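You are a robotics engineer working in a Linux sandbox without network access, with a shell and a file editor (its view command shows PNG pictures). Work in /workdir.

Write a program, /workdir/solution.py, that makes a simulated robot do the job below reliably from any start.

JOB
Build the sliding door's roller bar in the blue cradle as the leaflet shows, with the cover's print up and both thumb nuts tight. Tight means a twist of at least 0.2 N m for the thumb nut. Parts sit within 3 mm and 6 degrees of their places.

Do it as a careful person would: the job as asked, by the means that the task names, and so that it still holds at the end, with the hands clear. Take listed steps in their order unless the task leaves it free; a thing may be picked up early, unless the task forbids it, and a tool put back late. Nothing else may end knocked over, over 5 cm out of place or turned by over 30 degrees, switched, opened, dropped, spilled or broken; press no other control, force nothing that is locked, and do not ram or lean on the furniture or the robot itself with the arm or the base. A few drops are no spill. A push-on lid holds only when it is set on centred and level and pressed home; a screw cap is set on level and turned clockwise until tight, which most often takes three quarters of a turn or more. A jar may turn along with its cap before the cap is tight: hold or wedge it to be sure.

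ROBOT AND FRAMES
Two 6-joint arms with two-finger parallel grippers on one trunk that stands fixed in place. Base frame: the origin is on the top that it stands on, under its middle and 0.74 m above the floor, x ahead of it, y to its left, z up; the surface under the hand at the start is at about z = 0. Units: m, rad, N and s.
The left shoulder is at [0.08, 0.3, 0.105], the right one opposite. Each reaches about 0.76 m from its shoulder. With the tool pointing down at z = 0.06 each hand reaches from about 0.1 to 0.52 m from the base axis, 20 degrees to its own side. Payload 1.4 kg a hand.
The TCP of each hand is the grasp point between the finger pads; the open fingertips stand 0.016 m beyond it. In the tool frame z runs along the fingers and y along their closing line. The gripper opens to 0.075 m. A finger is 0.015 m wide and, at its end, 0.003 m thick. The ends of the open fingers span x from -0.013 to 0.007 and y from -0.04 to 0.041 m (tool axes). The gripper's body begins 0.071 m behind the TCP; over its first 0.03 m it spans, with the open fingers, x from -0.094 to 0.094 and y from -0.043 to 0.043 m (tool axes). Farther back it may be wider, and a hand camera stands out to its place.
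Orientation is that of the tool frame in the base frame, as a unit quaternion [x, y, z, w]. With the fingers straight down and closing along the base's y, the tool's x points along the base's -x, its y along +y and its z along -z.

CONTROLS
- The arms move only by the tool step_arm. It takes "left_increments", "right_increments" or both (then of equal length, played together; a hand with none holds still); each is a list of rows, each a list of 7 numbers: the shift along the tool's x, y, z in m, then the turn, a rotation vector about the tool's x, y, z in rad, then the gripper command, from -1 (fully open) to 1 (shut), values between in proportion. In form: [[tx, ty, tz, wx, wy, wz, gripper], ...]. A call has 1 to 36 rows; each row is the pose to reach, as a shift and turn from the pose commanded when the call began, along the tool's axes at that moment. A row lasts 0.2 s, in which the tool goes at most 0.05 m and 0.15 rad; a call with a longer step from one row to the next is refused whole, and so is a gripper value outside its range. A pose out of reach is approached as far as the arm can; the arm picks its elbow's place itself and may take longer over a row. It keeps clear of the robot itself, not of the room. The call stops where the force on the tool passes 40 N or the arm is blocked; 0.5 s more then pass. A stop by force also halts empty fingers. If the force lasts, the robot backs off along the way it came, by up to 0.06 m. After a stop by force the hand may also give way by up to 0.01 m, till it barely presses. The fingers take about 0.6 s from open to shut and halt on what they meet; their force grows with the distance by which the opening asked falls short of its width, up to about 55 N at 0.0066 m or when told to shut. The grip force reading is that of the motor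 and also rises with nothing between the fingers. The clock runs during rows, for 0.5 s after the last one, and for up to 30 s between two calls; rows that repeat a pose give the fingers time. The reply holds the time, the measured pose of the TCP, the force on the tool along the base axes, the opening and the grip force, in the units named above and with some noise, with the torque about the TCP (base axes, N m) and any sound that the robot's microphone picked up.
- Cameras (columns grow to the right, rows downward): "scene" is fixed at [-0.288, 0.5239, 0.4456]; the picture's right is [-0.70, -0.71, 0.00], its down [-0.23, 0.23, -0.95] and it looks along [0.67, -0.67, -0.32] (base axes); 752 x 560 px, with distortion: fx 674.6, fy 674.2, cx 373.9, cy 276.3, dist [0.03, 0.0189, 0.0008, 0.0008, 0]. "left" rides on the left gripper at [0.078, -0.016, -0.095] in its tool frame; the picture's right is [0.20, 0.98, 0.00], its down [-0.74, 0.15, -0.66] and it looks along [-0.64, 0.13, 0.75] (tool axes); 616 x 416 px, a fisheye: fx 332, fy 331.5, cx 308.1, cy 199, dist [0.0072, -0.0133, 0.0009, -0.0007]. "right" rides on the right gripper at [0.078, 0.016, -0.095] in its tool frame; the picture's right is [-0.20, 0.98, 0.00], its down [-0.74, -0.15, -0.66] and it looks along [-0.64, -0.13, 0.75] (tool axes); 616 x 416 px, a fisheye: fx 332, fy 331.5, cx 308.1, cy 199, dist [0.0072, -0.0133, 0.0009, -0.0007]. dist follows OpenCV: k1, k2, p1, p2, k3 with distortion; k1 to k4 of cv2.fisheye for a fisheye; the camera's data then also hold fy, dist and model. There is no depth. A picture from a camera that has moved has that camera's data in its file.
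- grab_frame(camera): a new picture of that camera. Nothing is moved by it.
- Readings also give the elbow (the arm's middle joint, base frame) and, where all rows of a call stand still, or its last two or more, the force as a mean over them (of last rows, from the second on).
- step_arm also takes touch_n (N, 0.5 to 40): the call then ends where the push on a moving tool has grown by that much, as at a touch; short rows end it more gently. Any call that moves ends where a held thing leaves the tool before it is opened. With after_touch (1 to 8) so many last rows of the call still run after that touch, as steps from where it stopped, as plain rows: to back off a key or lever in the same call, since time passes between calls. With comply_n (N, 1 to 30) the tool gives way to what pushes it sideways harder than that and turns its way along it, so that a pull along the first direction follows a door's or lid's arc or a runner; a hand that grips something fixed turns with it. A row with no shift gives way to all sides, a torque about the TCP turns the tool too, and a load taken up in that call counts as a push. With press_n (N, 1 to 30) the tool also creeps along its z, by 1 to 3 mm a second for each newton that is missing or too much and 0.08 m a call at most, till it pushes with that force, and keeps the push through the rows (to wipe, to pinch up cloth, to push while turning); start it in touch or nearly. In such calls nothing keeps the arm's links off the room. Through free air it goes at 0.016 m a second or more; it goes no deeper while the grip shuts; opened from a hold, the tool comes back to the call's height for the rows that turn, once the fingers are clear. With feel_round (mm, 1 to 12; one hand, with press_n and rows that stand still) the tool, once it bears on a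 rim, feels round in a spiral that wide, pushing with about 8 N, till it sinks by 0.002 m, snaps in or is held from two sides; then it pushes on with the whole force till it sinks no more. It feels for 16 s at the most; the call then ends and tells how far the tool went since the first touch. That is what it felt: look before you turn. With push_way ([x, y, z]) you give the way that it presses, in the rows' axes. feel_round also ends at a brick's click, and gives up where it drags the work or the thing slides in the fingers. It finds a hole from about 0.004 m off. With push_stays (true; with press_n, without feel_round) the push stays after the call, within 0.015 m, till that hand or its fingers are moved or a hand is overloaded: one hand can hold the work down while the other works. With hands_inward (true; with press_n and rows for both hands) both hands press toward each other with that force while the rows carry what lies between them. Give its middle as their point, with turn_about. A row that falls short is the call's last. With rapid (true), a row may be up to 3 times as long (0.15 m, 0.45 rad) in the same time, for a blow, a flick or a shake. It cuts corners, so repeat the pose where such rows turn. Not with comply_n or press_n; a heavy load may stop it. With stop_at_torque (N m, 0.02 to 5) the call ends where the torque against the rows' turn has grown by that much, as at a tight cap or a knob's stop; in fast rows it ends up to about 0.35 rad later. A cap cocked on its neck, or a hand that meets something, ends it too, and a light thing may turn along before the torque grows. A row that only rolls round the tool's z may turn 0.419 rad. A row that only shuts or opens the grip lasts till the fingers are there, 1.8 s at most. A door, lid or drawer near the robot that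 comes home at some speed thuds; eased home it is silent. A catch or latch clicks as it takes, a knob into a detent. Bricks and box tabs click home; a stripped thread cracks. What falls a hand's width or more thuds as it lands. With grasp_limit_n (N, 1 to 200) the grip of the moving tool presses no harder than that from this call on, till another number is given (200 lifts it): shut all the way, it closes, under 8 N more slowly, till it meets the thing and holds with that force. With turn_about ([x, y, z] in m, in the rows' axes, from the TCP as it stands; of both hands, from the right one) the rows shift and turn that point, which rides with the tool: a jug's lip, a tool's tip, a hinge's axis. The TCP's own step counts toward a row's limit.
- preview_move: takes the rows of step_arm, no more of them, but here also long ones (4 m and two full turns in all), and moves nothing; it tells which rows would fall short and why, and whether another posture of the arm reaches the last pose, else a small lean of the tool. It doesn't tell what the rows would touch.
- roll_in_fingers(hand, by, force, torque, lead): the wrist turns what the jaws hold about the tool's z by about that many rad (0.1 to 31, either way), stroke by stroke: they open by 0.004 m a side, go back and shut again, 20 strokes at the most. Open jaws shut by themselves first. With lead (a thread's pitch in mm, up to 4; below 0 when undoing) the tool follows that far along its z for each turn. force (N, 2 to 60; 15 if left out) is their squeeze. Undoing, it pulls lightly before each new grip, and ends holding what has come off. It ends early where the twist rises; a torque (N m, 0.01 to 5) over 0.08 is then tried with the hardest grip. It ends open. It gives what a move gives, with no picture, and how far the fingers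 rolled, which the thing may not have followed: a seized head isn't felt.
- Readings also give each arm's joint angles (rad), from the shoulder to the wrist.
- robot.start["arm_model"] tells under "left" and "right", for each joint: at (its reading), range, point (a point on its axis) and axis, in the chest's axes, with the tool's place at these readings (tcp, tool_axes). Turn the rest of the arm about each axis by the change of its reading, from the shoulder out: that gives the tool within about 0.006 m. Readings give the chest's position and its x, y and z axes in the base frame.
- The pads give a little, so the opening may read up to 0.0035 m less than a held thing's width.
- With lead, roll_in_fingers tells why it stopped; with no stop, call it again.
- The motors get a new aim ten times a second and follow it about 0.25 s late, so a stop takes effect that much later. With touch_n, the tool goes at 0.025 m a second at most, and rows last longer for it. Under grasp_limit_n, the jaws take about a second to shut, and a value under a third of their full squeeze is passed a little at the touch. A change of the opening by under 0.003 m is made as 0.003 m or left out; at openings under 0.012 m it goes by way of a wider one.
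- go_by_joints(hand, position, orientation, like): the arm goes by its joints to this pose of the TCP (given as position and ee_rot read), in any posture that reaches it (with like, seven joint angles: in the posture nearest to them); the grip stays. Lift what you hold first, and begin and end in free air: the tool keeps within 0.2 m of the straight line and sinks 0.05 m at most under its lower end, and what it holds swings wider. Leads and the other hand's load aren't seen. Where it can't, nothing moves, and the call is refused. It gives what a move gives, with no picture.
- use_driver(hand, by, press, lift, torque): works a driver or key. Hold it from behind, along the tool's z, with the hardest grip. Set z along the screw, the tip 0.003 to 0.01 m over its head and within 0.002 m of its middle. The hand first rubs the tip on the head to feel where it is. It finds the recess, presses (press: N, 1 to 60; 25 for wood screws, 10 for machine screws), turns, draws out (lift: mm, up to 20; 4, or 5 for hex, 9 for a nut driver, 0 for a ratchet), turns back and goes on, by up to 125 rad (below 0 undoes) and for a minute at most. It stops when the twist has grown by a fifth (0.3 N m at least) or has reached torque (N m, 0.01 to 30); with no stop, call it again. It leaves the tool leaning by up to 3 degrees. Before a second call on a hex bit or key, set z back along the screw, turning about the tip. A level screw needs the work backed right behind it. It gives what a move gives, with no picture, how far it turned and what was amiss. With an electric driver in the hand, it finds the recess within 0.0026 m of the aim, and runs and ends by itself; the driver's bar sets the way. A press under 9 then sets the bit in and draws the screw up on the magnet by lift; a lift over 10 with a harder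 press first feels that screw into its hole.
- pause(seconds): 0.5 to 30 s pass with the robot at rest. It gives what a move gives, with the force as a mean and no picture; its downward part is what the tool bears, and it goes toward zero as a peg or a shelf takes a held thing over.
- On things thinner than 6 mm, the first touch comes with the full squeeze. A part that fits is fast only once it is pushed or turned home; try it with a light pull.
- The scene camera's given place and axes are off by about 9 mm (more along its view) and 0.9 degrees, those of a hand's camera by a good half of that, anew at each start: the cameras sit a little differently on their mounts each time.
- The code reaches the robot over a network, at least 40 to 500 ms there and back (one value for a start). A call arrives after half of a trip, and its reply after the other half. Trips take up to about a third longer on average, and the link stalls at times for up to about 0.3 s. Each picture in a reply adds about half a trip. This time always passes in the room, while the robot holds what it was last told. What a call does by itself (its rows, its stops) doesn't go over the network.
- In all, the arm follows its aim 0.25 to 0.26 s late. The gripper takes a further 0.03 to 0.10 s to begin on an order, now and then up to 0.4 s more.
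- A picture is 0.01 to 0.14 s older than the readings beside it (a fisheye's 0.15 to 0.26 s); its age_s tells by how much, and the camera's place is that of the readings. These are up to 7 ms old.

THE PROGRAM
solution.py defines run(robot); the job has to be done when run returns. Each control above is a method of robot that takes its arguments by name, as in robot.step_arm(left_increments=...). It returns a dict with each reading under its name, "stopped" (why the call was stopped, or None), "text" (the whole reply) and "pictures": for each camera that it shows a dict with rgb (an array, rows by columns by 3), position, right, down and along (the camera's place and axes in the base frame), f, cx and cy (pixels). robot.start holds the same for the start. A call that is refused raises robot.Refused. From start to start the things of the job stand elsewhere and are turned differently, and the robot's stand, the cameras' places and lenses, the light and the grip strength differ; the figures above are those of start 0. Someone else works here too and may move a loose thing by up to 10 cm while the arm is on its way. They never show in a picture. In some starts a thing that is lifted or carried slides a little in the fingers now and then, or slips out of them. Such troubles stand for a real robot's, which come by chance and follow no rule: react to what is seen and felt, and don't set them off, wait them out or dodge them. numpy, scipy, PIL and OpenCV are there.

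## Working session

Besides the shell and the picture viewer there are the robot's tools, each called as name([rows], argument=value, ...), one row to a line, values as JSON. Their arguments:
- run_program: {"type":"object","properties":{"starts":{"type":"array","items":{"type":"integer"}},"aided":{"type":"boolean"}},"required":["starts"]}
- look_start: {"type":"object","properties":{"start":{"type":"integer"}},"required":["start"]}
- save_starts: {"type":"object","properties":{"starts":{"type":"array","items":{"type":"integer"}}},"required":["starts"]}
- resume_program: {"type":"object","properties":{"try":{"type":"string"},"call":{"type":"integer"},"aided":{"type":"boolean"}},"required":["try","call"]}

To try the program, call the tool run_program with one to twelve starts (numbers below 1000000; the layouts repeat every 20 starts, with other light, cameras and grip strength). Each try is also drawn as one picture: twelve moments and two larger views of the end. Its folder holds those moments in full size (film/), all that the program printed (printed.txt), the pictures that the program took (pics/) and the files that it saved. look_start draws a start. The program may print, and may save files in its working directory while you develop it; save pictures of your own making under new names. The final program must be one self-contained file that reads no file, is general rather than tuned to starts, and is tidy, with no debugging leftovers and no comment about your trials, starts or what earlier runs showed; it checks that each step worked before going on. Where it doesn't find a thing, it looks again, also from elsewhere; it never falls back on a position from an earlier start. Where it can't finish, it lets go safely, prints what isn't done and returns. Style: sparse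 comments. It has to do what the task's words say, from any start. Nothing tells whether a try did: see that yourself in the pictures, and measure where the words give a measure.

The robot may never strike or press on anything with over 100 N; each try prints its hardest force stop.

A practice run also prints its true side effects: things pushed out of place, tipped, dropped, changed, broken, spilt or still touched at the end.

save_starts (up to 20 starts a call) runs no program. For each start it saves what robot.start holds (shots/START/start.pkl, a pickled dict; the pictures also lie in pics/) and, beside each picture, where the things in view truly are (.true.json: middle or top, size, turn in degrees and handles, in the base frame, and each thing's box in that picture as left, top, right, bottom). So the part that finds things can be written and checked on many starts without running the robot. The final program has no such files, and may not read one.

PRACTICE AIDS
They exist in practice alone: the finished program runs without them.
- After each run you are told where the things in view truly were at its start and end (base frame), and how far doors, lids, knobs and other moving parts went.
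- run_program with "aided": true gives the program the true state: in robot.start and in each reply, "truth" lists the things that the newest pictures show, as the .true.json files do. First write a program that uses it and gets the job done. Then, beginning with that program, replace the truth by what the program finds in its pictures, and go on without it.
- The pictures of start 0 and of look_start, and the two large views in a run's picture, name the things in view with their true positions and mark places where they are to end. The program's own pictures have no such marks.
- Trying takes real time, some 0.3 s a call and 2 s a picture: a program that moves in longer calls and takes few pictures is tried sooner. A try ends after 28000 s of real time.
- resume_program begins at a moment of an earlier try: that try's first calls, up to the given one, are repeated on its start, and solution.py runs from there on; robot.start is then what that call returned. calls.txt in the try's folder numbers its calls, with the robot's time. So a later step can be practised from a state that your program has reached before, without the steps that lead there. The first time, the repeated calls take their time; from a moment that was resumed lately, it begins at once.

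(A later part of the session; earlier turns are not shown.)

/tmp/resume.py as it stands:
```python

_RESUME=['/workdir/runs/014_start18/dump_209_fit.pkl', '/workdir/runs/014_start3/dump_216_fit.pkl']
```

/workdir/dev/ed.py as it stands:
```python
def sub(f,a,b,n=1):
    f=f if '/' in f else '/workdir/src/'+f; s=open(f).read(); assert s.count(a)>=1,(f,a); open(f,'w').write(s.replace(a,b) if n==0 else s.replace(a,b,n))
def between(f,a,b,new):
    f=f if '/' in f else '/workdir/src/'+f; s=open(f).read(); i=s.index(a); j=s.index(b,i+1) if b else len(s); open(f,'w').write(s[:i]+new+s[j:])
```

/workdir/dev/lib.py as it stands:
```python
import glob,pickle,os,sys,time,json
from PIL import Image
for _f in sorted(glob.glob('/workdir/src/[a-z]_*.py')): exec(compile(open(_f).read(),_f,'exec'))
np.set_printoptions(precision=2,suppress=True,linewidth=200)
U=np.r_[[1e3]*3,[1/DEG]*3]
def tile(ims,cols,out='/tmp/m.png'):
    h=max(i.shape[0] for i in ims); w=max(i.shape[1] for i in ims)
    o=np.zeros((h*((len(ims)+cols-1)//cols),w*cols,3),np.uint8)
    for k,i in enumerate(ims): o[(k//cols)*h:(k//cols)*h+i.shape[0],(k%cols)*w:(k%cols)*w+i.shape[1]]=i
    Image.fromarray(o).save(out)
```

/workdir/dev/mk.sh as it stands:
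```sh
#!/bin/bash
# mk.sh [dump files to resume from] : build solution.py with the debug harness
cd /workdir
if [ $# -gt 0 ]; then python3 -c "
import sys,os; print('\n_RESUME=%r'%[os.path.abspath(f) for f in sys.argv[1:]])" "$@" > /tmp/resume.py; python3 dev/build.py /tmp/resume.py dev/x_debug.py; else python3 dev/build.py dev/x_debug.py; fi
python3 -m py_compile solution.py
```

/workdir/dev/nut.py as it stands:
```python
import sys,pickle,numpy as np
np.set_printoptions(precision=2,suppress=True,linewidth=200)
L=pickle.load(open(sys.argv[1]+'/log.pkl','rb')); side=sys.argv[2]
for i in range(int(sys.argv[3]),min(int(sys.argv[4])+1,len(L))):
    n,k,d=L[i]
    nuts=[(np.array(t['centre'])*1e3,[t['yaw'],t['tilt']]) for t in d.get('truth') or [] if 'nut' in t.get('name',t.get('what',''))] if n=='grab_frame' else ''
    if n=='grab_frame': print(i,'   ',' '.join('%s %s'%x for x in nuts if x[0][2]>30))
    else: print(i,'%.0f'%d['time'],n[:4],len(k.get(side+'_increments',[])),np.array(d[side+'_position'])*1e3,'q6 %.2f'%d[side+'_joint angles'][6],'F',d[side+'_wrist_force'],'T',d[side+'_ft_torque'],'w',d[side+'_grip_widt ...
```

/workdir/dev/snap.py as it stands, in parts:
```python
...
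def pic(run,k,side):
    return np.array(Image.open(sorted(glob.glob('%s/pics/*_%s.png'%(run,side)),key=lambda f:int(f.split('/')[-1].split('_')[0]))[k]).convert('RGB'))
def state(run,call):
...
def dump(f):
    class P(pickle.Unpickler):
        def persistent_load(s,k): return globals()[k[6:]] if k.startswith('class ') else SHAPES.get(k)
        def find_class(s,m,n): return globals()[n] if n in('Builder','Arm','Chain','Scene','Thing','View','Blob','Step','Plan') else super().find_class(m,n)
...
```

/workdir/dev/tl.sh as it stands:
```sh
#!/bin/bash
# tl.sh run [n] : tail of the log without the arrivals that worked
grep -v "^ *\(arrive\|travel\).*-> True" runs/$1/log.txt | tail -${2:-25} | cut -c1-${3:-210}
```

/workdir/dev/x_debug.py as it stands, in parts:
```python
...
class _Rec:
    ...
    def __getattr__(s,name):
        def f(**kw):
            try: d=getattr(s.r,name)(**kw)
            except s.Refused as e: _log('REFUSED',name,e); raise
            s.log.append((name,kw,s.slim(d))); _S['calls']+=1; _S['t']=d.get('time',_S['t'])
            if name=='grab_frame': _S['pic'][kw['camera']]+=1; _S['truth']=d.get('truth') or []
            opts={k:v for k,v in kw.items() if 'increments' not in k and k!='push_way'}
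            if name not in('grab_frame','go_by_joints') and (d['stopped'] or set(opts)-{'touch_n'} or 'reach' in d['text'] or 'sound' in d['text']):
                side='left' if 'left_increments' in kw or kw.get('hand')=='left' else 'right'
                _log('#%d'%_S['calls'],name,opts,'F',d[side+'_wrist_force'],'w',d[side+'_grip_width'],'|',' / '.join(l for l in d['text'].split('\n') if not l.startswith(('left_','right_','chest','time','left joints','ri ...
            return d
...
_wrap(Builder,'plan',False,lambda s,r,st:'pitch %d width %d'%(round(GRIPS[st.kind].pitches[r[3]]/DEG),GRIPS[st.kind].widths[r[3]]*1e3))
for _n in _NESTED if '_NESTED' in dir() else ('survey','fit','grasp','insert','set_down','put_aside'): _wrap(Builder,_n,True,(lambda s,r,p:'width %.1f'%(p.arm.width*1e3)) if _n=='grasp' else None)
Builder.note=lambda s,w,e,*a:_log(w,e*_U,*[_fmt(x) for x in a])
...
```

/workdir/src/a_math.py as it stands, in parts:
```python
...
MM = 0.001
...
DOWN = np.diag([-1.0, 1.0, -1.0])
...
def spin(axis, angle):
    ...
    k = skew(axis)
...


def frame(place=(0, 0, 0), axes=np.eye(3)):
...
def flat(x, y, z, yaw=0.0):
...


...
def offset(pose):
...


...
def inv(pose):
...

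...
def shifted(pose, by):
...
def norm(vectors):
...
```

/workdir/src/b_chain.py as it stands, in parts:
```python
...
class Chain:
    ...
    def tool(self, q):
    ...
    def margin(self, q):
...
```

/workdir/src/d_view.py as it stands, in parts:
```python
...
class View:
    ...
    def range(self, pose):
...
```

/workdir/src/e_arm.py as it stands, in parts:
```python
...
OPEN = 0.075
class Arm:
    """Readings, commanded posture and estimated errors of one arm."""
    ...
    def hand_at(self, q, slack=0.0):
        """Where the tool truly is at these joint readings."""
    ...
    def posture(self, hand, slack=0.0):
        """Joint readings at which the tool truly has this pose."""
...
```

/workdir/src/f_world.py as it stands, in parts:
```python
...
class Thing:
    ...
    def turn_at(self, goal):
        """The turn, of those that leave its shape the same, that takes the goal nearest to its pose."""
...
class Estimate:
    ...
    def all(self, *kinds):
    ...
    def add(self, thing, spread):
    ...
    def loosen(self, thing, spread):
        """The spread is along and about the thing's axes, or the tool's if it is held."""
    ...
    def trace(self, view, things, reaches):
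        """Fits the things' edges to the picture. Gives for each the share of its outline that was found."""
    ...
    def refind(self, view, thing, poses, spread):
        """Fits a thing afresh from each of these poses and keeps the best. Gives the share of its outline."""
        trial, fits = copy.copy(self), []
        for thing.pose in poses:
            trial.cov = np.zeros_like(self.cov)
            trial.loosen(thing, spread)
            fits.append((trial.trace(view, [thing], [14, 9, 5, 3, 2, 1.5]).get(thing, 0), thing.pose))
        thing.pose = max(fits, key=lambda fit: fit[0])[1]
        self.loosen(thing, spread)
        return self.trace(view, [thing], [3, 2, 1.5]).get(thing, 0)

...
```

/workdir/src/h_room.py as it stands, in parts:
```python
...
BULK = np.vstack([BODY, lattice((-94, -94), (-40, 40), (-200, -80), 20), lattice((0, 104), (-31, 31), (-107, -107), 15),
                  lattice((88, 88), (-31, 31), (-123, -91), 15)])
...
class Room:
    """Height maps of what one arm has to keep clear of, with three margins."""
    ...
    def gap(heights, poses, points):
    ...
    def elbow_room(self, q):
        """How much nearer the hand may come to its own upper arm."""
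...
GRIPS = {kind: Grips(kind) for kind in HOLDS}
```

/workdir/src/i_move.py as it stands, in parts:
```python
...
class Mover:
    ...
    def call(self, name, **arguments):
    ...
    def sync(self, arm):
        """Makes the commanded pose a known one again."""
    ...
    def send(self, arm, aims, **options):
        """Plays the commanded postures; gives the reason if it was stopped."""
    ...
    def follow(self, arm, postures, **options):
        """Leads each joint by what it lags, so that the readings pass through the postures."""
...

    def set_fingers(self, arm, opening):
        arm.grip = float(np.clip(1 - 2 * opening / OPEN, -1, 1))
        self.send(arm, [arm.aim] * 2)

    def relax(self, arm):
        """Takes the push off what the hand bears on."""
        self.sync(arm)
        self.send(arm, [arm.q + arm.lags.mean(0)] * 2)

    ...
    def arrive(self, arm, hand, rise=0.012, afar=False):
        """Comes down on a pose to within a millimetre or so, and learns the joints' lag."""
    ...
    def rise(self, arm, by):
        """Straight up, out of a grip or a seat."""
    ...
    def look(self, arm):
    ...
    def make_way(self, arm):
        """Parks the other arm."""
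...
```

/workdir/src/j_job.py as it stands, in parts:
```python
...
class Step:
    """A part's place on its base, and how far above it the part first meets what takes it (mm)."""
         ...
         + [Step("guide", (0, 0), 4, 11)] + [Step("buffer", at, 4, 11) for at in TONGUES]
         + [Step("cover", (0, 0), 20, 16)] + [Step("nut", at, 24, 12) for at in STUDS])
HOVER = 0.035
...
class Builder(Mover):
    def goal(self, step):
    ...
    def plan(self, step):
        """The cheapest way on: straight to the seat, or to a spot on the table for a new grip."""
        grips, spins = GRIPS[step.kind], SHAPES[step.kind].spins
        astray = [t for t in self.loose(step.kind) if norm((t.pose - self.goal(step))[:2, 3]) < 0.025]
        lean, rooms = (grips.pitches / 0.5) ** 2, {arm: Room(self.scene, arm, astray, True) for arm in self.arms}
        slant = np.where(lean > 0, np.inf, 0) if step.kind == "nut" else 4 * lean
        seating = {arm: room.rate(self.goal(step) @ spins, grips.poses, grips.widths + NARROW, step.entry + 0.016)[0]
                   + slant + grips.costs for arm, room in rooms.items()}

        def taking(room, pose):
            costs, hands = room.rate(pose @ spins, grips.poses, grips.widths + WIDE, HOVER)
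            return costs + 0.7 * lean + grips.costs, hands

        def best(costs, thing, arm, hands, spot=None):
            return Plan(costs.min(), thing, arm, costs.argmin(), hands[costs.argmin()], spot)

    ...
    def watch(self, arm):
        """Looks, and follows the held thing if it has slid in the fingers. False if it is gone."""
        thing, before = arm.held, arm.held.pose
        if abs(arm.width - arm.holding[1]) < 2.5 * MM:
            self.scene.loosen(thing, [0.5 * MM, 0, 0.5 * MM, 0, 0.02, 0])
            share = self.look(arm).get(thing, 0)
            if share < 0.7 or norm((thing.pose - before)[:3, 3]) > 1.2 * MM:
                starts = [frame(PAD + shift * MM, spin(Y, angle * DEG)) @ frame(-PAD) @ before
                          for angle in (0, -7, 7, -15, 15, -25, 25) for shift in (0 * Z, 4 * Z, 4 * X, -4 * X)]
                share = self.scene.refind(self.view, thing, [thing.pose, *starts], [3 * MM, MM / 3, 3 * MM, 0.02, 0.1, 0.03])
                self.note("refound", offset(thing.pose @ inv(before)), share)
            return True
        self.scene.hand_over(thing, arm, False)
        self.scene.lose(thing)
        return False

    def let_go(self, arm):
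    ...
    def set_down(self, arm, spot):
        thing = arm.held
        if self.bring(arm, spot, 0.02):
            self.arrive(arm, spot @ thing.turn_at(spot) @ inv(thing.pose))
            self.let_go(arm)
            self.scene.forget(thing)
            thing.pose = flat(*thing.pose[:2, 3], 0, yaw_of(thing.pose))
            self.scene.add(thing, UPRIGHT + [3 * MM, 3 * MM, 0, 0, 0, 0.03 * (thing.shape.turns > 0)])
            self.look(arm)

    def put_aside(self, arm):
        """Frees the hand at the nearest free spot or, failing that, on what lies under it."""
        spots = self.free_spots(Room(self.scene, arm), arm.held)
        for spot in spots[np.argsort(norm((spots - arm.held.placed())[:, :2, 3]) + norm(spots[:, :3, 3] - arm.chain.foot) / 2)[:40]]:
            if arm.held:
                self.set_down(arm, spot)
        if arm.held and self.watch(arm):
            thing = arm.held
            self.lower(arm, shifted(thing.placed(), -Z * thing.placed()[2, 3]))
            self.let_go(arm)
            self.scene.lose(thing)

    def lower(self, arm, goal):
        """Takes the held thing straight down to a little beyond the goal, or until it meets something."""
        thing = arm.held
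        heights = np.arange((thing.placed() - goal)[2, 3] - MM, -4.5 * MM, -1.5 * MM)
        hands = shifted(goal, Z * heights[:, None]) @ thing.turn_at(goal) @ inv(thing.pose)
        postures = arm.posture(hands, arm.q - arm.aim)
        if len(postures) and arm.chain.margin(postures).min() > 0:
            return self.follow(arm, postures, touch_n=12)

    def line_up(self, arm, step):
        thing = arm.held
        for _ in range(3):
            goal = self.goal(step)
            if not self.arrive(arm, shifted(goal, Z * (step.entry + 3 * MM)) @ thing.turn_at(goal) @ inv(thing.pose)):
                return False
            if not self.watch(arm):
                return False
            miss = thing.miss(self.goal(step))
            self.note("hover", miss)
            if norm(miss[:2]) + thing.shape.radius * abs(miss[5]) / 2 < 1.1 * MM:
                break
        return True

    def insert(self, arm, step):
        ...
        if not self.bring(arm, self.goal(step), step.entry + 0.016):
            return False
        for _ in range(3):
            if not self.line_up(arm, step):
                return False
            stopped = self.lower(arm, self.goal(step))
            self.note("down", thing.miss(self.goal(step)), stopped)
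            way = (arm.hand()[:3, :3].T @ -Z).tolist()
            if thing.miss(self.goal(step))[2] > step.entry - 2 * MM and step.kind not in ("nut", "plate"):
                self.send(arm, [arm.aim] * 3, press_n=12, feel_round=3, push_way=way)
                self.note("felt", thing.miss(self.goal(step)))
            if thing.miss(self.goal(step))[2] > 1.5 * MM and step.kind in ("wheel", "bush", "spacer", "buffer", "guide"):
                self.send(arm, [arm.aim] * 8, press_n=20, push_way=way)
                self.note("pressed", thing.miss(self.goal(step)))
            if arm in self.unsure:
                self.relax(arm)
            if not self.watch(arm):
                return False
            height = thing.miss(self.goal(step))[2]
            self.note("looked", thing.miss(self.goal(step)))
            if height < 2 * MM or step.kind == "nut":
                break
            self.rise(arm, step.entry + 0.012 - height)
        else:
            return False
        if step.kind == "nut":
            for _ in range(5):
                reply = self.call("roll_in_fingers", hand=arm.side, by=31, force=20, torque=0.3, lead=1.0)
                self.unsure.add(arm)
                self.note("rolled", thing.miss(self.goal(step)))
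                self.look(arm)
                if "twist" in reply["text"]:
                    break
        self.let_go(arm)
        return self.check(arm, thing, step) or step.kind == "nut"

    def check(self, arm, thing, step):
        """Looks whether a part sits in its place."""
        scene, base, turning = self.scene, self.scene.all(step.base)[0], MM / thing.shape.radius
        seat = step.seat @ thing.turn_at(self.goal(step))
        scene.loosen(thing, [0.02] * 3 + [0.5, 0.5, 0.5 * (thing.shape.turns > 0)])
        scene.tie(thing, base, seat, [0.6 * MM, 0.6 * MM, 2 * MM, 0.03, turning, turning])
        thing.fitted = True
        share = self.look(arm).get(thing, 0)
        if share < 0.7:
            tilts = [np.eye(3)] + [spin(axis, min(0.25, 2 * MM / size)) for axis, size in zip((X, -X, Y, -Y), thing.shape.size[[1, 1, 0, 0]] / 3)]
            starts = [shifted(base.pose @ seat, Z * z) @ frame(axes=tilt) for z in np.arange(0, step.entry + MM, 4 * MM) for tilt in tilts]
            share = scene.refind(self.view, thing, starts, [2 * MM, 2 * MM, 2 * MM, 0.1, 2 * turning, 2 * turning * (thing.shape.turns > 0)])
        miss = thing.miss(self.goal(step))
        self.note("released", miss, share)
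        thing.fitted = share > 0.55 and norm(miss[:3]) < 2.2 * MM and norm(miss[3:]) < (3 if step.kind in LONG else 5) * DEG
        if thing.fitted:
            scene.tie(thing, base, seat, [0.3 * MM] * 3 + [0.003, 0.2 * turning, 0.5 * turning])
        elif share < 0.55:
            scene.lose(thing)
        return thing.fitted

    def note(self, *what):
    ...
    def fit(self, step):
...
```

```bash
cd /workdir && python3 - <<'E'
import sys; sys.path.insert(0,'dev')
from ed import *
sub('j_job.py',"""        slant = np.where(lean > 0, np.inf, 0) if step.kind == "nut" else 4 * lean
""","")
sub('j_job.py',"+ slant + grips.costs","+ 4 * lean + grips.costs")
sub('i_move.py',"""    def set_fingers(self, arm, opening):
        arm.grip = float(np.clip(1 - 2 * opening / OPEN, -1, 1))
        self.send(arm, [arm.aim] * 2)
""","""    def set_fingers(self, arm, opening, squeeze=200):
        arm.grip = float(np.clip(1 - 2 * opening / OPEN, -1, 1))
        self.send(arm, [arm.aim] * 2, grasp_limit_n=squeeze)

    def roll(self, arm, by, pace, **options):
        \"\"\"Turns the wrist alone, by so much a row; gives the reason if it was stopped.\"\"\"
        angles = np.minimum(np.arange(1, abs(by) / pace + 3) * pace, abs(by)) * np.sign(by)
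        rows = [[0, 0, 0, 0, 0, angle, arm.grip] for angle in angles.tolist()]
        reply = self.call("step_arm", **{arm.side + "_increments": rows}, **options)
        arm.aim = arm.aim + by * np.eye(6)[5]
        if reply["stopped"] or "reach" in reply["text"]:
            self.unsure.add(arm)
            self.sync(arm)
        return reply["stopped"]
""")
sub('f_world.py',"""        trial, fits = copy.copy(self), []
""","""        trial, fits, before = copy.copy(self), [], thing.pose
""")
sub('f_world.py',"""        thing.pose = max(fits, key=lambda fit: fit[0])[1]
""","""        share, thing.pose = max(fits, key=lambda fit: fit[0])
        if share < 0.5:
            thing.pose = before
            return share
""")
sub('j_job.py',"""            share = self.look(arm).get(thing, 0)
            if share < 0.7 or norm(""","""            share = self.look(arm).get(thing, 1)
            if share < 0.7 or norm(""")
between('j_job.py',"""        if step.kind == "nut":
            for _ in range(5):""","    def check(","""        self.let_go(arm)
        return self.check(arm, thing, step) and (step.kind != "nut" or self.tighten(thing, step))

    def strokes(self, arm, nut):
        \"\"\"The upright hand on a nut at the start of a stroke, and how far it has room to roll from there.\"\"\"
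        grips = GRIPS["nut"]
        hand = frame(nut.pose[:3, 3] + Z * grips.poses[grips.pitches == 0][0, 2, 3], DOWN)
        postures = np.tile(arm.posture(hand), (39, 1))
        postures[:, 5] = np.linspace(-1.9, 1.9, 39)
        if arm.chain.margin(postures).min() < 0.08:
            return hand, 0
        room = Room(self.scene, arm, [nut])
        free = np.minimum(room.gap(room.wide, arm.hand_at(postures), BULK), room.elbow_room(postures)) > 0
        first, last = max(np.nonzero(np.diff(np.r_[0, free, 0]))[0].reshape(-1, 2), key=np.diff, default=(0, 1))
        return arm.hand_at(postures[first]), postures[last - 1, 5] - postures[first, 5]

    def tighten(self, nut, step):
        \"\"\"Runs a nut down with a light grip, then draws it up slowly with the full one.\"\"\"
        arm = max(self.arms, key=lambda a: self.strokes(a, nut)[1] - 5 * norm(nut.pose[:3, 3] - a.chain.foot))
        opening, snug = GRIPS["nut"].widths[0] + 0.012, False
        self.make_way(arm)
        arm.grip = float(1 - 2 * opening / OPEN)
        if not self.arrive(arm, shifted(self.strokes(arm, nut)[0], Z * 0.025), afar=True):
            return False
        for _ in range(30):
            self.scene.loosen(nut, [0, 0, MM, 0, 0, 0])
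            self.look(arm)
            self.note("nut", nut.miss(self.goal(step)))
            hand, stroke = self.strokes(arm, nut)
            miss = (arm.hand() - hand)[:3, 3]
            self.note("hand", np.r_[miss, 0, 0, 0], stroke)
            if norm(miss * [1, 1, 0.6]) > 1.5 * MM and not self.arrive(arm, hand):
                return False
            start = arm.q[5]
            self.set_fingers(arm, 0, 200 if snug else 20)
            self.relax(arm)
            stopped = self.roll(arm, *((1.3, 0.04) if snug else (stroke, 0.4)), stop_at_torque=0.3 if snug else 0.12)
            self.set_fingers(arm, opening)
            if snug and stopped:
                break
            snug = bool(stopped)
            self.roll(arm, start - arm.aim[5], 0.4)
        self.rise(arm, HOVER)
        self.scene.loosen(nut, [0, 0, MM, 0, 0, 0])
        self.look(arm)
        self.note("tight", nut.miss(self.goal(step)))
        return snug

""")
sub('j_job.py',"""        thing.fitted = share > 0.55 and norm(miss[:3]) < 2.2 * MM and""","""        if step.kind == "nut" and 0 < miss[2] < 8 * MM:
            seat, miss[2] = shifted(seat, Z * miss[2]), 0
        thing.fitted = share > 0.55 and norm(miss[:3]) < 2.2 * MM and""")
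sub('j_job.py',"""        seat = step.seat @ thing.turn_at(self.goal(step))
        scene.loosen""","""        seat = shifted(step.seat, Z * step.thread) @ thing.turn_at(self.goal(step))
        scene.loosen""")
sub('j_job.py',"""        if step.kind == "nut" and 0 < miss[2] < 8 * MM:
            seat, miss[2] = shifted(seat, Z * miss[2]), 0
""","")
sub('j_job.py',"""        seat = shifted(step.seat, Z * step.thread) @ thing""","""        seat = step.seat @ thing""")
sub('j_job.py','Step("nut", at, 24, 12)','Step("nut", at, 30, 6)')
sub('j_job.py','''if height < 2 * MM or step.kind == "nut":''','''if height < 2 * MM:''')
sub('j_job.py',''' and step.kind not in ("nut", "plate"):''',''' and step.kind != "plate":''')
sub('/workdir/dev/x_debug.py',"set(opts)-{'touch_n'}","set(opts)-{'touch_n','grasp_limit_n'}")
sub('/workdir/dev/x_debug.py',"'w',d[side+'_grip_width'],","'T',d[side+'_ft_torque'][2],'w',d[side+'_grip_width'],")
sub('/workdir/dev/x_debug.py',"'set_down','put_aside')","'set_down','put_aside','tighten')")
E
dev/mk.sh runs/015_start18/dump_108_fit.pkl
```

```text
(no output)
```

resume_program(try="015_start18", call=317, aided=true)

```text
start 18: the program ran to its end; ended at 1576 s after 339 calls; force stops 0; side effects: none; picture: runs/016_start18/film.png
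truly, at the start (base frame, m): axle plate middle [0.198, 0.084, 0.018], turned 91.0 degrees; flanged bush middle [0.389, 0.121, 0.008], turned 108.0 degrees; grooved wheel middle [0.227, -0.543, 0.006], turned -171.0 degrees; flanged bush middle [0.295, 0.089, 0.008], turned -161.0 degrees; flanged bush middle [0.272, -0.093, 0.008], turned 49.0 degrees; grooved wheel middle [0.25, -0.183, 0.006], turned -93.0 degrees; flanged bush middle [0.279, 0.233, 0.008], turned 24.0 degrees; grooved wheel middle [0.186, -0.116, 0.006], turned 82.0 degrees; spacer sleeve middle [0.434, 0.257, 0.008], turned -165.0 degrees; end buffer middle [0.129, 0.174, 0.008], turned 148.0 degrees; spacer sleeve middle [0.337, 0.129, 0.008], turned 140.0 degrees; end buffer middle [0.282, 0.139, 0.008], turned -82.0 degrees; track guide middle [0.477, -0.126, 0.008], turned 174.0 degrees; cover plate middle [0.484, -0.38, 0.016], turned -93.0 degrees; thumb nut middle [0.4, -0.237, 0.007], turned 82.0 degrees; thumb nut middle [0.302, -0.56, 0.007], turned 15.0 degrees
truly, at the end (base frame, m): axle plate middle [0.33, -0.15, 0.042], turned -90.0 degrees; grooved wheel middle [0.32, -0.255, 0.036], turned -80.0 degrees; grooved wheel middle [0.32, -0.195, 0.036], turned -125.0 degrees; grooved wheel middle [0.32, -0.044, 0.036], turned -92.0 degrees; grooved wheel middle [0.32, -0.105, 0.036], turned 68.0 degrees; end buffer middle [0.33, -0.292, 0.036], turned 91.0 degrees; end buffer middle [0.329, -0.008, 0.036], turned -90.0 degrees; track guide middle [0.321, -0.15, 0.036], turned -90.0 degrees; cover plate middle [0.33, -0.15, 0.046], turned -90.0 degrees; thumb nut middle [0.342, -0.075, 0.061], turned 100.0 degrees; thumb nut middle [0.249, -0.026, 0.007], turned 89.0 degrees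; plate rest middle [0.46, 0.05, 0.007], turned -90.0 degrees; plate rest middle [0.484, -0.38, 0.007], turned -93.0 degrees; leaflet middle [0.653, -0.128, 0.133], turned -91.0 degrees
Not done: nut and what follows it.
calls 339 pics 68 sim 1576 cpu 17
```

```bash
cd /workdir && dev/tl.sh 016_start18 400 250 | grep -v "look [LR].*slid\|^ *-> True $" | cut -c1-260 | head -50; python3 dev/nut.py runs/016_start18 right 8 48 | cut -c1-150
```

```text
resumed /workdir/runs/015_start18/dump_108_fit.pkl
[0 #0] fit nut@[-75  12]
  plan nut@[-75  12] -> (1.45 nut[ 406 -234    0] R 3 T[ 405 -234   21] None) pitch 10 width 26
  look R -> {cover:1.00 plate:0.91 nut:0.97} #2 jump [ 0.3 -0.2 -0.1  0.1  0.1  0.1]
  plan nut@[-75  12] -> (1.31 nut[ 406 -234    0] R 3 T[ 405 -234   21] None) pitch 10 width 26
  [762 #2] grasp (1.31 nut[ 406 -234    0] R 3 T[ 405 -234   21] None)
    -> nut(held) width 25.5
  [770 #5] insert R nut@[-75  12]
    hover [-0.1 -1.1  9.2 -0.  -0.2  0. ]
    down [-0.6  0.4  0.2 -0.2  0.1  0. ] None
    looked [-0.1  0.   0.3 -0.1 -0.3 -0. ]
    look R -> {cover:0.96 plate:0.56 cradle:0.24} #16 jump [ 0.5  0.8 -0.1 -0.1  0.1 -0.2]
    released [-0.  -0.2  0.1 -0.  -0.1  0. ] 1
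    [788 #16] tighten nut[345 -72  54] nut@[-75  12]
      look R -> {cover:0.99 plate:0.88 cradle:0.98} #18 jump [ 0.4  0.1 -0.  -0.   0.2  0.1]
      nut [ 0.1 -0.1  0.2  0.   0.  -0. ]
      hand [-0.2  1.1 28.1  0.   0.   0. ] 3.8
      #22 step_arm {'stop_at_torque': 0.12} F [5.0, 2.0, 0.2] T 0.01 w 0.0 | 
      look R -> {cover:1.00 plate:0.95 cradle:0.97} #25 jump [ 0.1  0.6  0.3 -0.1  0.   0.3]
      nut [ 0.1 -0.1  0.2  0.   0.  -0. ]
      hand [ 0.2 -2.  -8.   0.   0.   0. ] 3.8
      #29 step_arm {'stop_at_torque': 0.12} F [3.7, 1.8, 0.9] T 0.05 w 0.0 | 
      look R -> {cover:1.00 plate:0.95 cradle:0.97} #32 jump [-0.  -0.3 -0.   0.   0.  -0.1]
      nut [ 0.1 -0.1  0.2  0.   0.  -0. ]
      hand [ 1.2  0.6 -9.3  0.   0.   0. ] 3.8
      #36 step_arm {'stop_at_torque': 0.12} F [5.6, 1.8, 0.5] T 0.02 w 0.0 | 
      look R -> {cover:1.00 plate:0.94 cradle:0.97} #39 jump [-0.   0.  -0.1  0.   0.   0.1]
      nut [ 0.1 -0.1  0.2  0.   0.  -0. ]
      hand [ 1.5 -0.9 -6.4  0.   0.   0. ] 3.8
      #43 step_arm {'stop_at_torque': 0.12} F [4.6, 2.6, 0.9] T 0.02 w 0.0 | 
      look R -> {cover:1.00 plate:0.92 cradle:0.97} #46 jump [-0.3 -0.4  0.   0.1 -0.  -0.1]
      nut [ 0.1 -0.1  0.2  0.   0.   0. ]
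      hand [-0.5 -1.1 -6.3  0.   0.   0. ] 3.8
      #50 step_arm {'stop_at_torque': 0.12} F [4.3, 1.0, 1.1] T 0.03 w 0.0 | 
      look R -> {cover:1.00 plate:0.94 cradle:1.00} #53 jump [-0.2  0.2 -0.  -0.  -0.   0.1]
      nut [ 0.1 -0.1  0.2  0.   0.  -0. ]
      hand [-0.  -2.3 -6.6  0.   0.   0. ] 3.8
      #57 step_arm {'stop_at_torque': 0.12} F [6.3, 1.9, 0.6] T 0.06 w 0.0 | 
      look R -> {cover:1.00 plate:0.89 cradle:0.95} #60 jump [ 0.2  0.3 -0.  -0.1  0.   0. ]
      nut [ 0.1 -0.1  0.2  0.   0.  -0. ]
      hand [ 0.6 -1.4 -5.3  0.   0.   0. ] 3.8
      #64 step_arm {'stop_at_torque': 0.12} F [5.4, 2.8, 1.6] T -0.01 w 0.0 | 
      look R -> {cover:1.00 plate:0.95 cradle:0.98} #67 jump [ 0.1 -0.7 -0.2  0.1  0.  -0.2]
      nut [ 0.1 -0.1  0.2  0.   0.  -0. ]
      hand [ 2.  -0.1 -4.9  0.   0.   0. ] 3.8
      #71 step_arm {'stop_at_torque': 0.12} F [4.6, 2.3, 0.8] T 0.06 w 0.0 | 
      look R -> {cover:1.00 plate:0.97 cradle:0.97} #74 jump [ 0.1  0.5  0.2 -0.1  0.   0.1]
      nut [ 0.1 -0.1  0.2  0.   0.  -0. ]
      hand [-0.4 -1.3 -9.8  0.   0.   0. ] 3.8
      #78 step_arm {'stop_at_torque': 0.12} F [4.8, 1.6, 0.8] T 0.02 w 0.0 | 
8 779 step 12 [341.2 -80.8  82.6] q6 0.07 F [0.1, -0.7, 2.1] T [0.0, 0.04, 0.01] w 0.0255 59.0 
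9     [342. -76.  70.] [97.0, 0]
10 782 step 11 [340.5 -79.2  73.7] q6 0.07 F [4.1, 1.9, 8.6] T [0.19, 0.13, 0.01] w 0.0255 59.0 
11     [342. -74.  61.] [97.0, 0]
12 784 step 2 [340.9 -79.6  74.1] q6 0.07 F [-1.0, -0.9, 1.5] T [0.15, 0.06, 0.0] w 0.0255 58.7 
13 785 step 2 [341.  -79.6  74.2] q6 0.07 F [1.6, 0.7, 0.1] T [0.03, 0.03, 0.01] w 0.0396 0.0 
14 787 step 9 [341.5 -80.5 111.7] q6 0.07 F [-0.4, -0.7, -2.1] T [0.03, -0.07, -0.03] w 0.0396 0.0 
15 788 step 2 [341.7 -80.6 112. ] q6 0.07 F [-0.4, -0.3, -2.8] T [0.03, -0.03, -0.02] w 0.0566 0.0 
16     [342. -74.  61.] [97.0, 0]
17 796 step 35 [ 419.2 -104.8   97.9] q6 -1.90 F [4.9, 3.1, 1.0] T [0.05, 0.07, 0.02] w 0.0385 0.0 
18     [342. -74.  61.] [97.0, 0]
19 800 step 13 [ 419.1 -106.8   68.8] q6 -1.90 F [0.4, -0.2, 1.4] T [0.02, 0.05, 0.03] w 0.0385 0.1 
20 803 step 2 [ 418.9 -107.    67. ] q6 -1.90 F [0.0, -0.5, 0.3] T [0.0, 0.07, 0.03] w 0.0 0.0 
21 804 step 2 [ 419.  -107.2   67.4] q6 -1.90 F [-0.2, 0.2, -0.6] T [0.02, 0.01, 0.02] w 0.0 0.1 
22 807 step 12 [ 418.2 -103.8   64. ] q6 1.68 F [5.0, 2.0, 0.2] T [0.0, 0.02, 0.01] w 0.0 0.2 
23 808 step 2 [ 418.6 -103.7   63.9] q6 1.69 F [5.0, 2.0, 1.6] T [0.0, 0.08, 0.06] w 0.0381 0.2 
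24 811 step 12 [ 419.6 -107.8   62.1] q6 -1.89 F [4.8, 2.6, 0.6] T [-0.02, 0.04, -0.06] w 0.0381 0.1 
25     [342. -74.  61.] [97.0, 0]
26 815 step 14 [ 418.9 -104.7   69.6] q6 -1.90 F [0.3, -0.9, 1.5] T [0.04, 0.05, 0.01] w 0.0381 0.1 
27 818 step 2 [ 419.3 -104.8   65.5] q6 -1.90 F [1.4, 0.1, 2.6] T [0.01, 0.04, 0.04] w 0.0 8.1 
28 819 step 2 [ 419.5 -105.2   65.7] q6 -1.90 F [-0.6, 0.1, -0.8] T [0.0, 0.02, -0.02] w 0.0 7.9 
29 822 step 12 [ 418.8 -101.6   62.3] q6 1.68 F [3.7, 1.8, 0.9] T [0.05, 0.04, 0.05] w 0.0 8.1 
30 823 step 2 [ 418.4 -101.9   61.6] q6 1.69 F [4.8, 1.8, 1.2] T [0.03, 0.07, 0.0] w 0.0381 0.1 
31 826 step 12 [ 420.6 -105.4   61. ] q6 -1.88 F [4.3, 2.3, 1.2] T [0.01, 0.01, -0.04] w 0.0381 0.1 
32     [342. -74.  61.] [97.0, 0]
33 830 step 14 [ 419.8 -105.6   67.8] q6 -1.91 F [0.7, 0.0, 1.3] T [0.01, 0.03, 0.0] w 0.0381 0.2 
34 833 step 2 [ 419.7 -105.8   67.2] q6 -1.90 F [-0.7, 0.5, 1.0] T [0.0, 0.06, 0.0] w 0.0 8.5 
35 834 step 2 [ 419.9 -106.1   67.6] q6 -1.90 F [-0.6, -1.2, -1.3] T [0.03, 0.02, 0.0] w 0.0 8.3 
36 838 step 12 [ 417.9 -103.7   64.3] q6 1.68 F [5.6, 1.8, 0.5] T [0.0, 0.07, 0.02] w 0.0 8.1 
37 839 step 2 [ 418.7 -103.6   64.3] q6 1.69 F [4.0, 2.2, 0.7] T [0.02, 0.03, 0.05] w 0.0381 0.1 
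38 842 step 12 [ 420.7 -106.8   63.6] q6 -1.89 F [5.3, 3.7, 0.4] T [-0.03, 0.06, -0.02] w 0.0381 0.2 
39     [342. -74.  61.] [97.0, 0]
40 846 step 13 [ 418.1 -106.4   70.4] q6 -1.90 F [0.3, -0.6, 1.6] T [0.0, 0.06, 0.02] w 0.0381 0.1 
41 849 step 2 [ 417.6 -106.2   68.1] q6 -1.89 F [-0.9, -0.4, 1.2] T [0.0, 0.03, 0.0] w 0.0 11.2 
42 850 step 2 [ 417.7 -106.4   68.4] q6 -1.89 F [0.1, -0.5, -0.8] T [0.0, 0.06, 0.01] w 0.0 11.4 
43 853 step 12 [ 417.2 -103.5   64.9] q6 1.69 F [4.6, 2.6, 0.9] T [0.02, 0.02, 0.02] w 0.0 10.8 
44 854 step 2 [ 417.2 -103.5   64.1] q6 1.70 F [4.8, 2.4, 1.2] T [0.02, 0.05, 0.05] w 0.0381 0.1 
45 857 step 12 [ 418.6 -107.5   63.6] q6 -1.89 F [5.1, 2.0, 0.1] T [-0.02, 0.04, -0.05] w 0.0381 0.0 
46     [342. -74.  61.] [97.0, 0]
47 861 step 13 [ 419.2 -105.8   68.9] q6 -1.90 F [1.1, -0.6, 0.9] T [0.0, 0.05, 0.05] w 0.0381 0.0 
48 864 step 2 [ 418.7 -106.4   67.3] q6 -1.90 F [-0.2, -0.9, 1.7] T [0.0, 0.04, 0.01] w 0.0 1.9 
```

```bash
cd /workdir && cat > /tmp/t.py <<'E'
import sys; sys.path.insert(0,'/workdir/dev')
from snap import *
W,v=state('runs/016_start18',18); arm=v.arm; nut=[t for t in W.all('nut') if t.fitted][0]
hand=frame(nut.pose[:3,3]+Z*0.02,DOWN); q=arm.posture(hand); print(nut.pose[:3,3],q,arm.hand_at(q)[:3,3],arm.q,arm.hand()[:3,3])
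for r in (-1.9,0,1.9): q[5]=r; print(arm.hand_at(q)[:3,3], arm.chain.tool(q)[:3,3])
E
python3 /tmp/t.py
```

```text
Traceback (most recent call last):
  File "/tmp/t.py", line 3, in <module>
    W,v=state('runs/016_start18',18); arm=v.arm; nut=[t for t in W.all('nut') if t.fitted][0]
        ~~~~~^^^^^^^^^^^^^^^^^^^^^^^
  File "/workdir/dev/snap.py", line 17, in state
    arms=[Arm(L[0][2],s) for s in('left','right')]; W=Scene(arms); A={a.side:a for a in arms}
          ~~~^^^^^^^^^^^
  File "/workdir/src/e_arm.py", line 25, in __init__
    picture = start["pictures"][side]
              ~~~~~~~~~~~~~~~~~^^^^^^
KeyError: 'left'
```

```bash
cd /workdir && python3 - <<'E'
import sys; sys.path.insert(0,'dev')
from ed import *
sub('/workdir/dev/snap.py',"arms=[Arm(L[0][2],s) for s in('left','right')];","arms=[Arm(L[0][2],s) for s in('left','right')] if 'arm_model' in L[0][2] and len(L[0][2]['pictures'])>1 else dump(glob.glob(run+'/dump_0_fit.pkl')[0])[0].arms;")
sub('/workdir/dev/snap.py',"""key=lambda f:int(f.split('/')[-1].split('_')[0]))[k])""","""key=lambda f:int(f.split('/')[-1].split('_')[0]))[k-os.path.exists(run+'/dump_0_fit.pkl')*RES])""")
sub('/workdir/dev/snap.py',"_C={}","_C={}; RES=1")
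E
ls runs/016_start18/pics | head -4; ls runs/016_start18/pics | wc -l; python3 /tmp/t.py
```

```text
363_right.json
363_right.png
365_right.json
365_right.png
138
[ 0.35 -0.07  0.05] [0.57 0.53 1.36 1.3  1.5  0.55] [ 0.35 -0.07  0.07] [ 0.57  0.52  1.26  1.4   1.5  -1.9 ] [ 0.42 -0.1   0.1 ]
[ 0.42 -0.1   0.07] [ 0.42 -0.11  0.07]
[ 0.35 -0.09  0.07] [ 0.35 -0.1   0.07]
[ 0.38 -0.03  0.07] [ 0.38 -0.04  0.07]
```

```bash
cd /workdir
python3 - <<'E'
import sys; sys.path.insert(0,'dev')
from ed import *
between('i_move.py',"    def roll(self","    def relax",'''    def trace(self, arm, hands, **options):
        """Takes the tool through these poses; gives the reason if it was stopped."""
        self.sync(arm)
        ways = (np.gradient(arm.posture(hands), axis=0) > 0).astype(int)
        return self.follow(arm, arm.posture(hands, -arm.lags[ways, range(6)])[1:], **options)

''')
between('j_job.py',"    def strokes(self","    def check(",'''    def stroke(self, arm, nut):
        """Upright tool poses on a nut, over as wide a clockwise turn as there is room for."""
        grips, place = GRIPS["nut"], nut.pose[:3, 3]
        heading = np.arctan2(*(place - arm.chain.foot)[1::-1])
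        axes = spin(Z, heading - np.linspace(-2, 2, 34)) @ DOWN
        hands = frame(place + Z * grips.poses[grips.pitches == 0][0, 2, 3], axes)
        postures, room = arm.posture(hands), Room(self.scene, arm, [nut], True)
        free = arm.chain.margin(np.array([postures, arm.posture(shifted(hands, Z * 0.04))])).min(0) > 0.08
        free &= (room.gap(room.wide, hands, BULK) > 0) & (room.elbow_room(postures) > 0)
        runs = np.nonzero(np.diff(np.r_[0, free, 0]))[0].reshape(-1, 2)
        return hands[slice(*max(runs, key=np.diff, default=(0, 0)))]

    def tighten(self, nut, step):
        """Runs a nut down with a light grip, then draws it up slowly with the full one."""
        arm = max(self.arms, key=lambda a: len(self.stroke(a, nut)) - 30 * norm(nut.pose[:3, 3] - a.chain.foot))
        hands, opening, snug = self.stroke(arm, nut), GRIPS["nut"].widths[0] + 0.012, False
        self.make_way(arm)
        arm.grip = float(1 - 2 * opening / OPEN)
        if len(hands) < 10 or not self.arrive(arm, shifted(hands[0], Z * 0.025), afar=True):
            return False
        for _ in range(20):
            self.scene.loosen(nut, [0, 0, MM, 0, 0, 0])
            self.look(arm)
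            self.note("nut", nut.miss(self.goal(step)))
            hands = self.stroke(arm, nut)
            miss = (arm.hand() - hands[0])[:3, 3]
            self.note("hand", np.r_[miss, 0, 0, 0], len(hands))
            if norm(miss * [1, 1, 0.6]) > 1.8 * MM and not self.arrive(arm, hands[0]):
                return False
            self.set_fingers(arm, 0, 200 if snug else 20)
            turning = hands[0] @ flat(0, 0, 0, np.arange(34) * 0.03) if snug else hands
            turning = shifted(turning, -Z * np.linspace(0, 1.5 * MM, len(turning))[:, None])
            stopped = self.trace(arm, turning, stop_at_torque=0.3 if snug else 0.12)
            self.note("turned", np.r_[(arm.hand() - hands[0])[:3, 3], 0, 0, offset(inv(hands[0]) @ arm.hand())[5]])
            self.relax(arm)
            self.set_fingers(arm, opening)
            if snug and stopped:
                break
            snug = bool(stopped)
            reached = np.argmax(hands[:, :3, 0] @ arm.hand()[:3, 0])
            self.trace(arm, hands[max(reached, 1)::-1])
        self.rise(arm, HOVER)
        self.scene.loosen(nut, [0, 0, MM, 0, 0, 0])
        self.look(arm)
        self.note("tight", nut.miss(self.goal(step)))
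        return snug

''')
sub('j_job.py',"(step.kind != \"nut\" or self.tighten(thing, step))","(step.kind != \"nut\" or self.tighten(thing, step) or True)")
E
dev/mk.sh runs/015_start18/dump_108_fit.pkl
```

```text
(no output)
```

resume_program(try="015_start18", call=317, aided=true)

```text
start 18: the program ran to its end; ended at 1389 s after 252 calls; force stops 0; side effects: none; picture: runs/017_start18/film.png
truly, at the start (base frame, m): axle plate middle [0.198, 0.084, 0.018], turned 91.0 degrees; flanged bush middle [0.389, 0.121, 0.008], turned 108.0 degrees; grooved wheel middle [0.227, -0.543, 0.006], turned -171.0 degrees; flanged bush middle [0.295, 0.089, 0.008], turned -161.0 degrees; flanged bush middle [0.272, -0.093, 0.008], turned 49.0 degrees; grooved wheel middle [0.25, -0.183, 0.006], turned -93.0 degrees; flanged bush middle [0.279, 0.233, 0.008], turned 24.0 degrees; grooved wheel middle [0.186, -0.116, 0.006], turned 82.0 degrees; spacer sleeve middle [0.434, 0.257, 0.008], turned -165.0 degrees; end buffer middle [0.129, 0.174, 0.008], turned 148.0 degrees; spacer sleeve middle [0.337, 0.129, 0.008], turned 140.0 degrees; end buffer middle [0.282, 0.139, 0.008], turned -82.0 degrees; track guide middle [0.477, -0.126, 0.008], turned 174.0 degrees; cover plate middle [0.484, -0.38, 0.016], turned -93.0 degrees; thumb nut middle [0.4, -0.237, 0.007], turned 82.0 degrees; thumb nut middle [0.302, -0.56, 0.007], turned 15.0 degrees
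truly, at the end (base frame, m): axle plate middle [0.33, -0.15, 0.042], turned -90.0 degrees; grooved wheel middle [0.318, -0.255, 0.036], turned -81.0 degrees; grooved wheel middle [0.319, -0.195, 0.036], turned -129.0 degrees; grooved wheel middle [0.321, -0.045, 0.036], turned -93.0 degrees; grooved wheel middle [0.32, -0.106, 0.036], turned 68.0 degrees; track guide middle [0.32, -0.15, 0.036], turned -90.0 degrees; cover plate middle [0.33, -0.15, 0.046], turned -91.0 degrees; thumb nut middle [0.343, -0.075, 0.056], turned -83.0 degrees; thumb nut middle [0.341, -0.225, 0.055], turned 46.0 degrees; plate rest middle [0.484, -0.38, 0.007], turned -93.0 degrees; leaflet middle [0.653, -0.128, 0.133], turned -91.0 degrees; plate rest middle [0.46, 0.05, 0.007], turned -90.0 degrees
calls 252 pics 44 sim 1388 cpu 12
```

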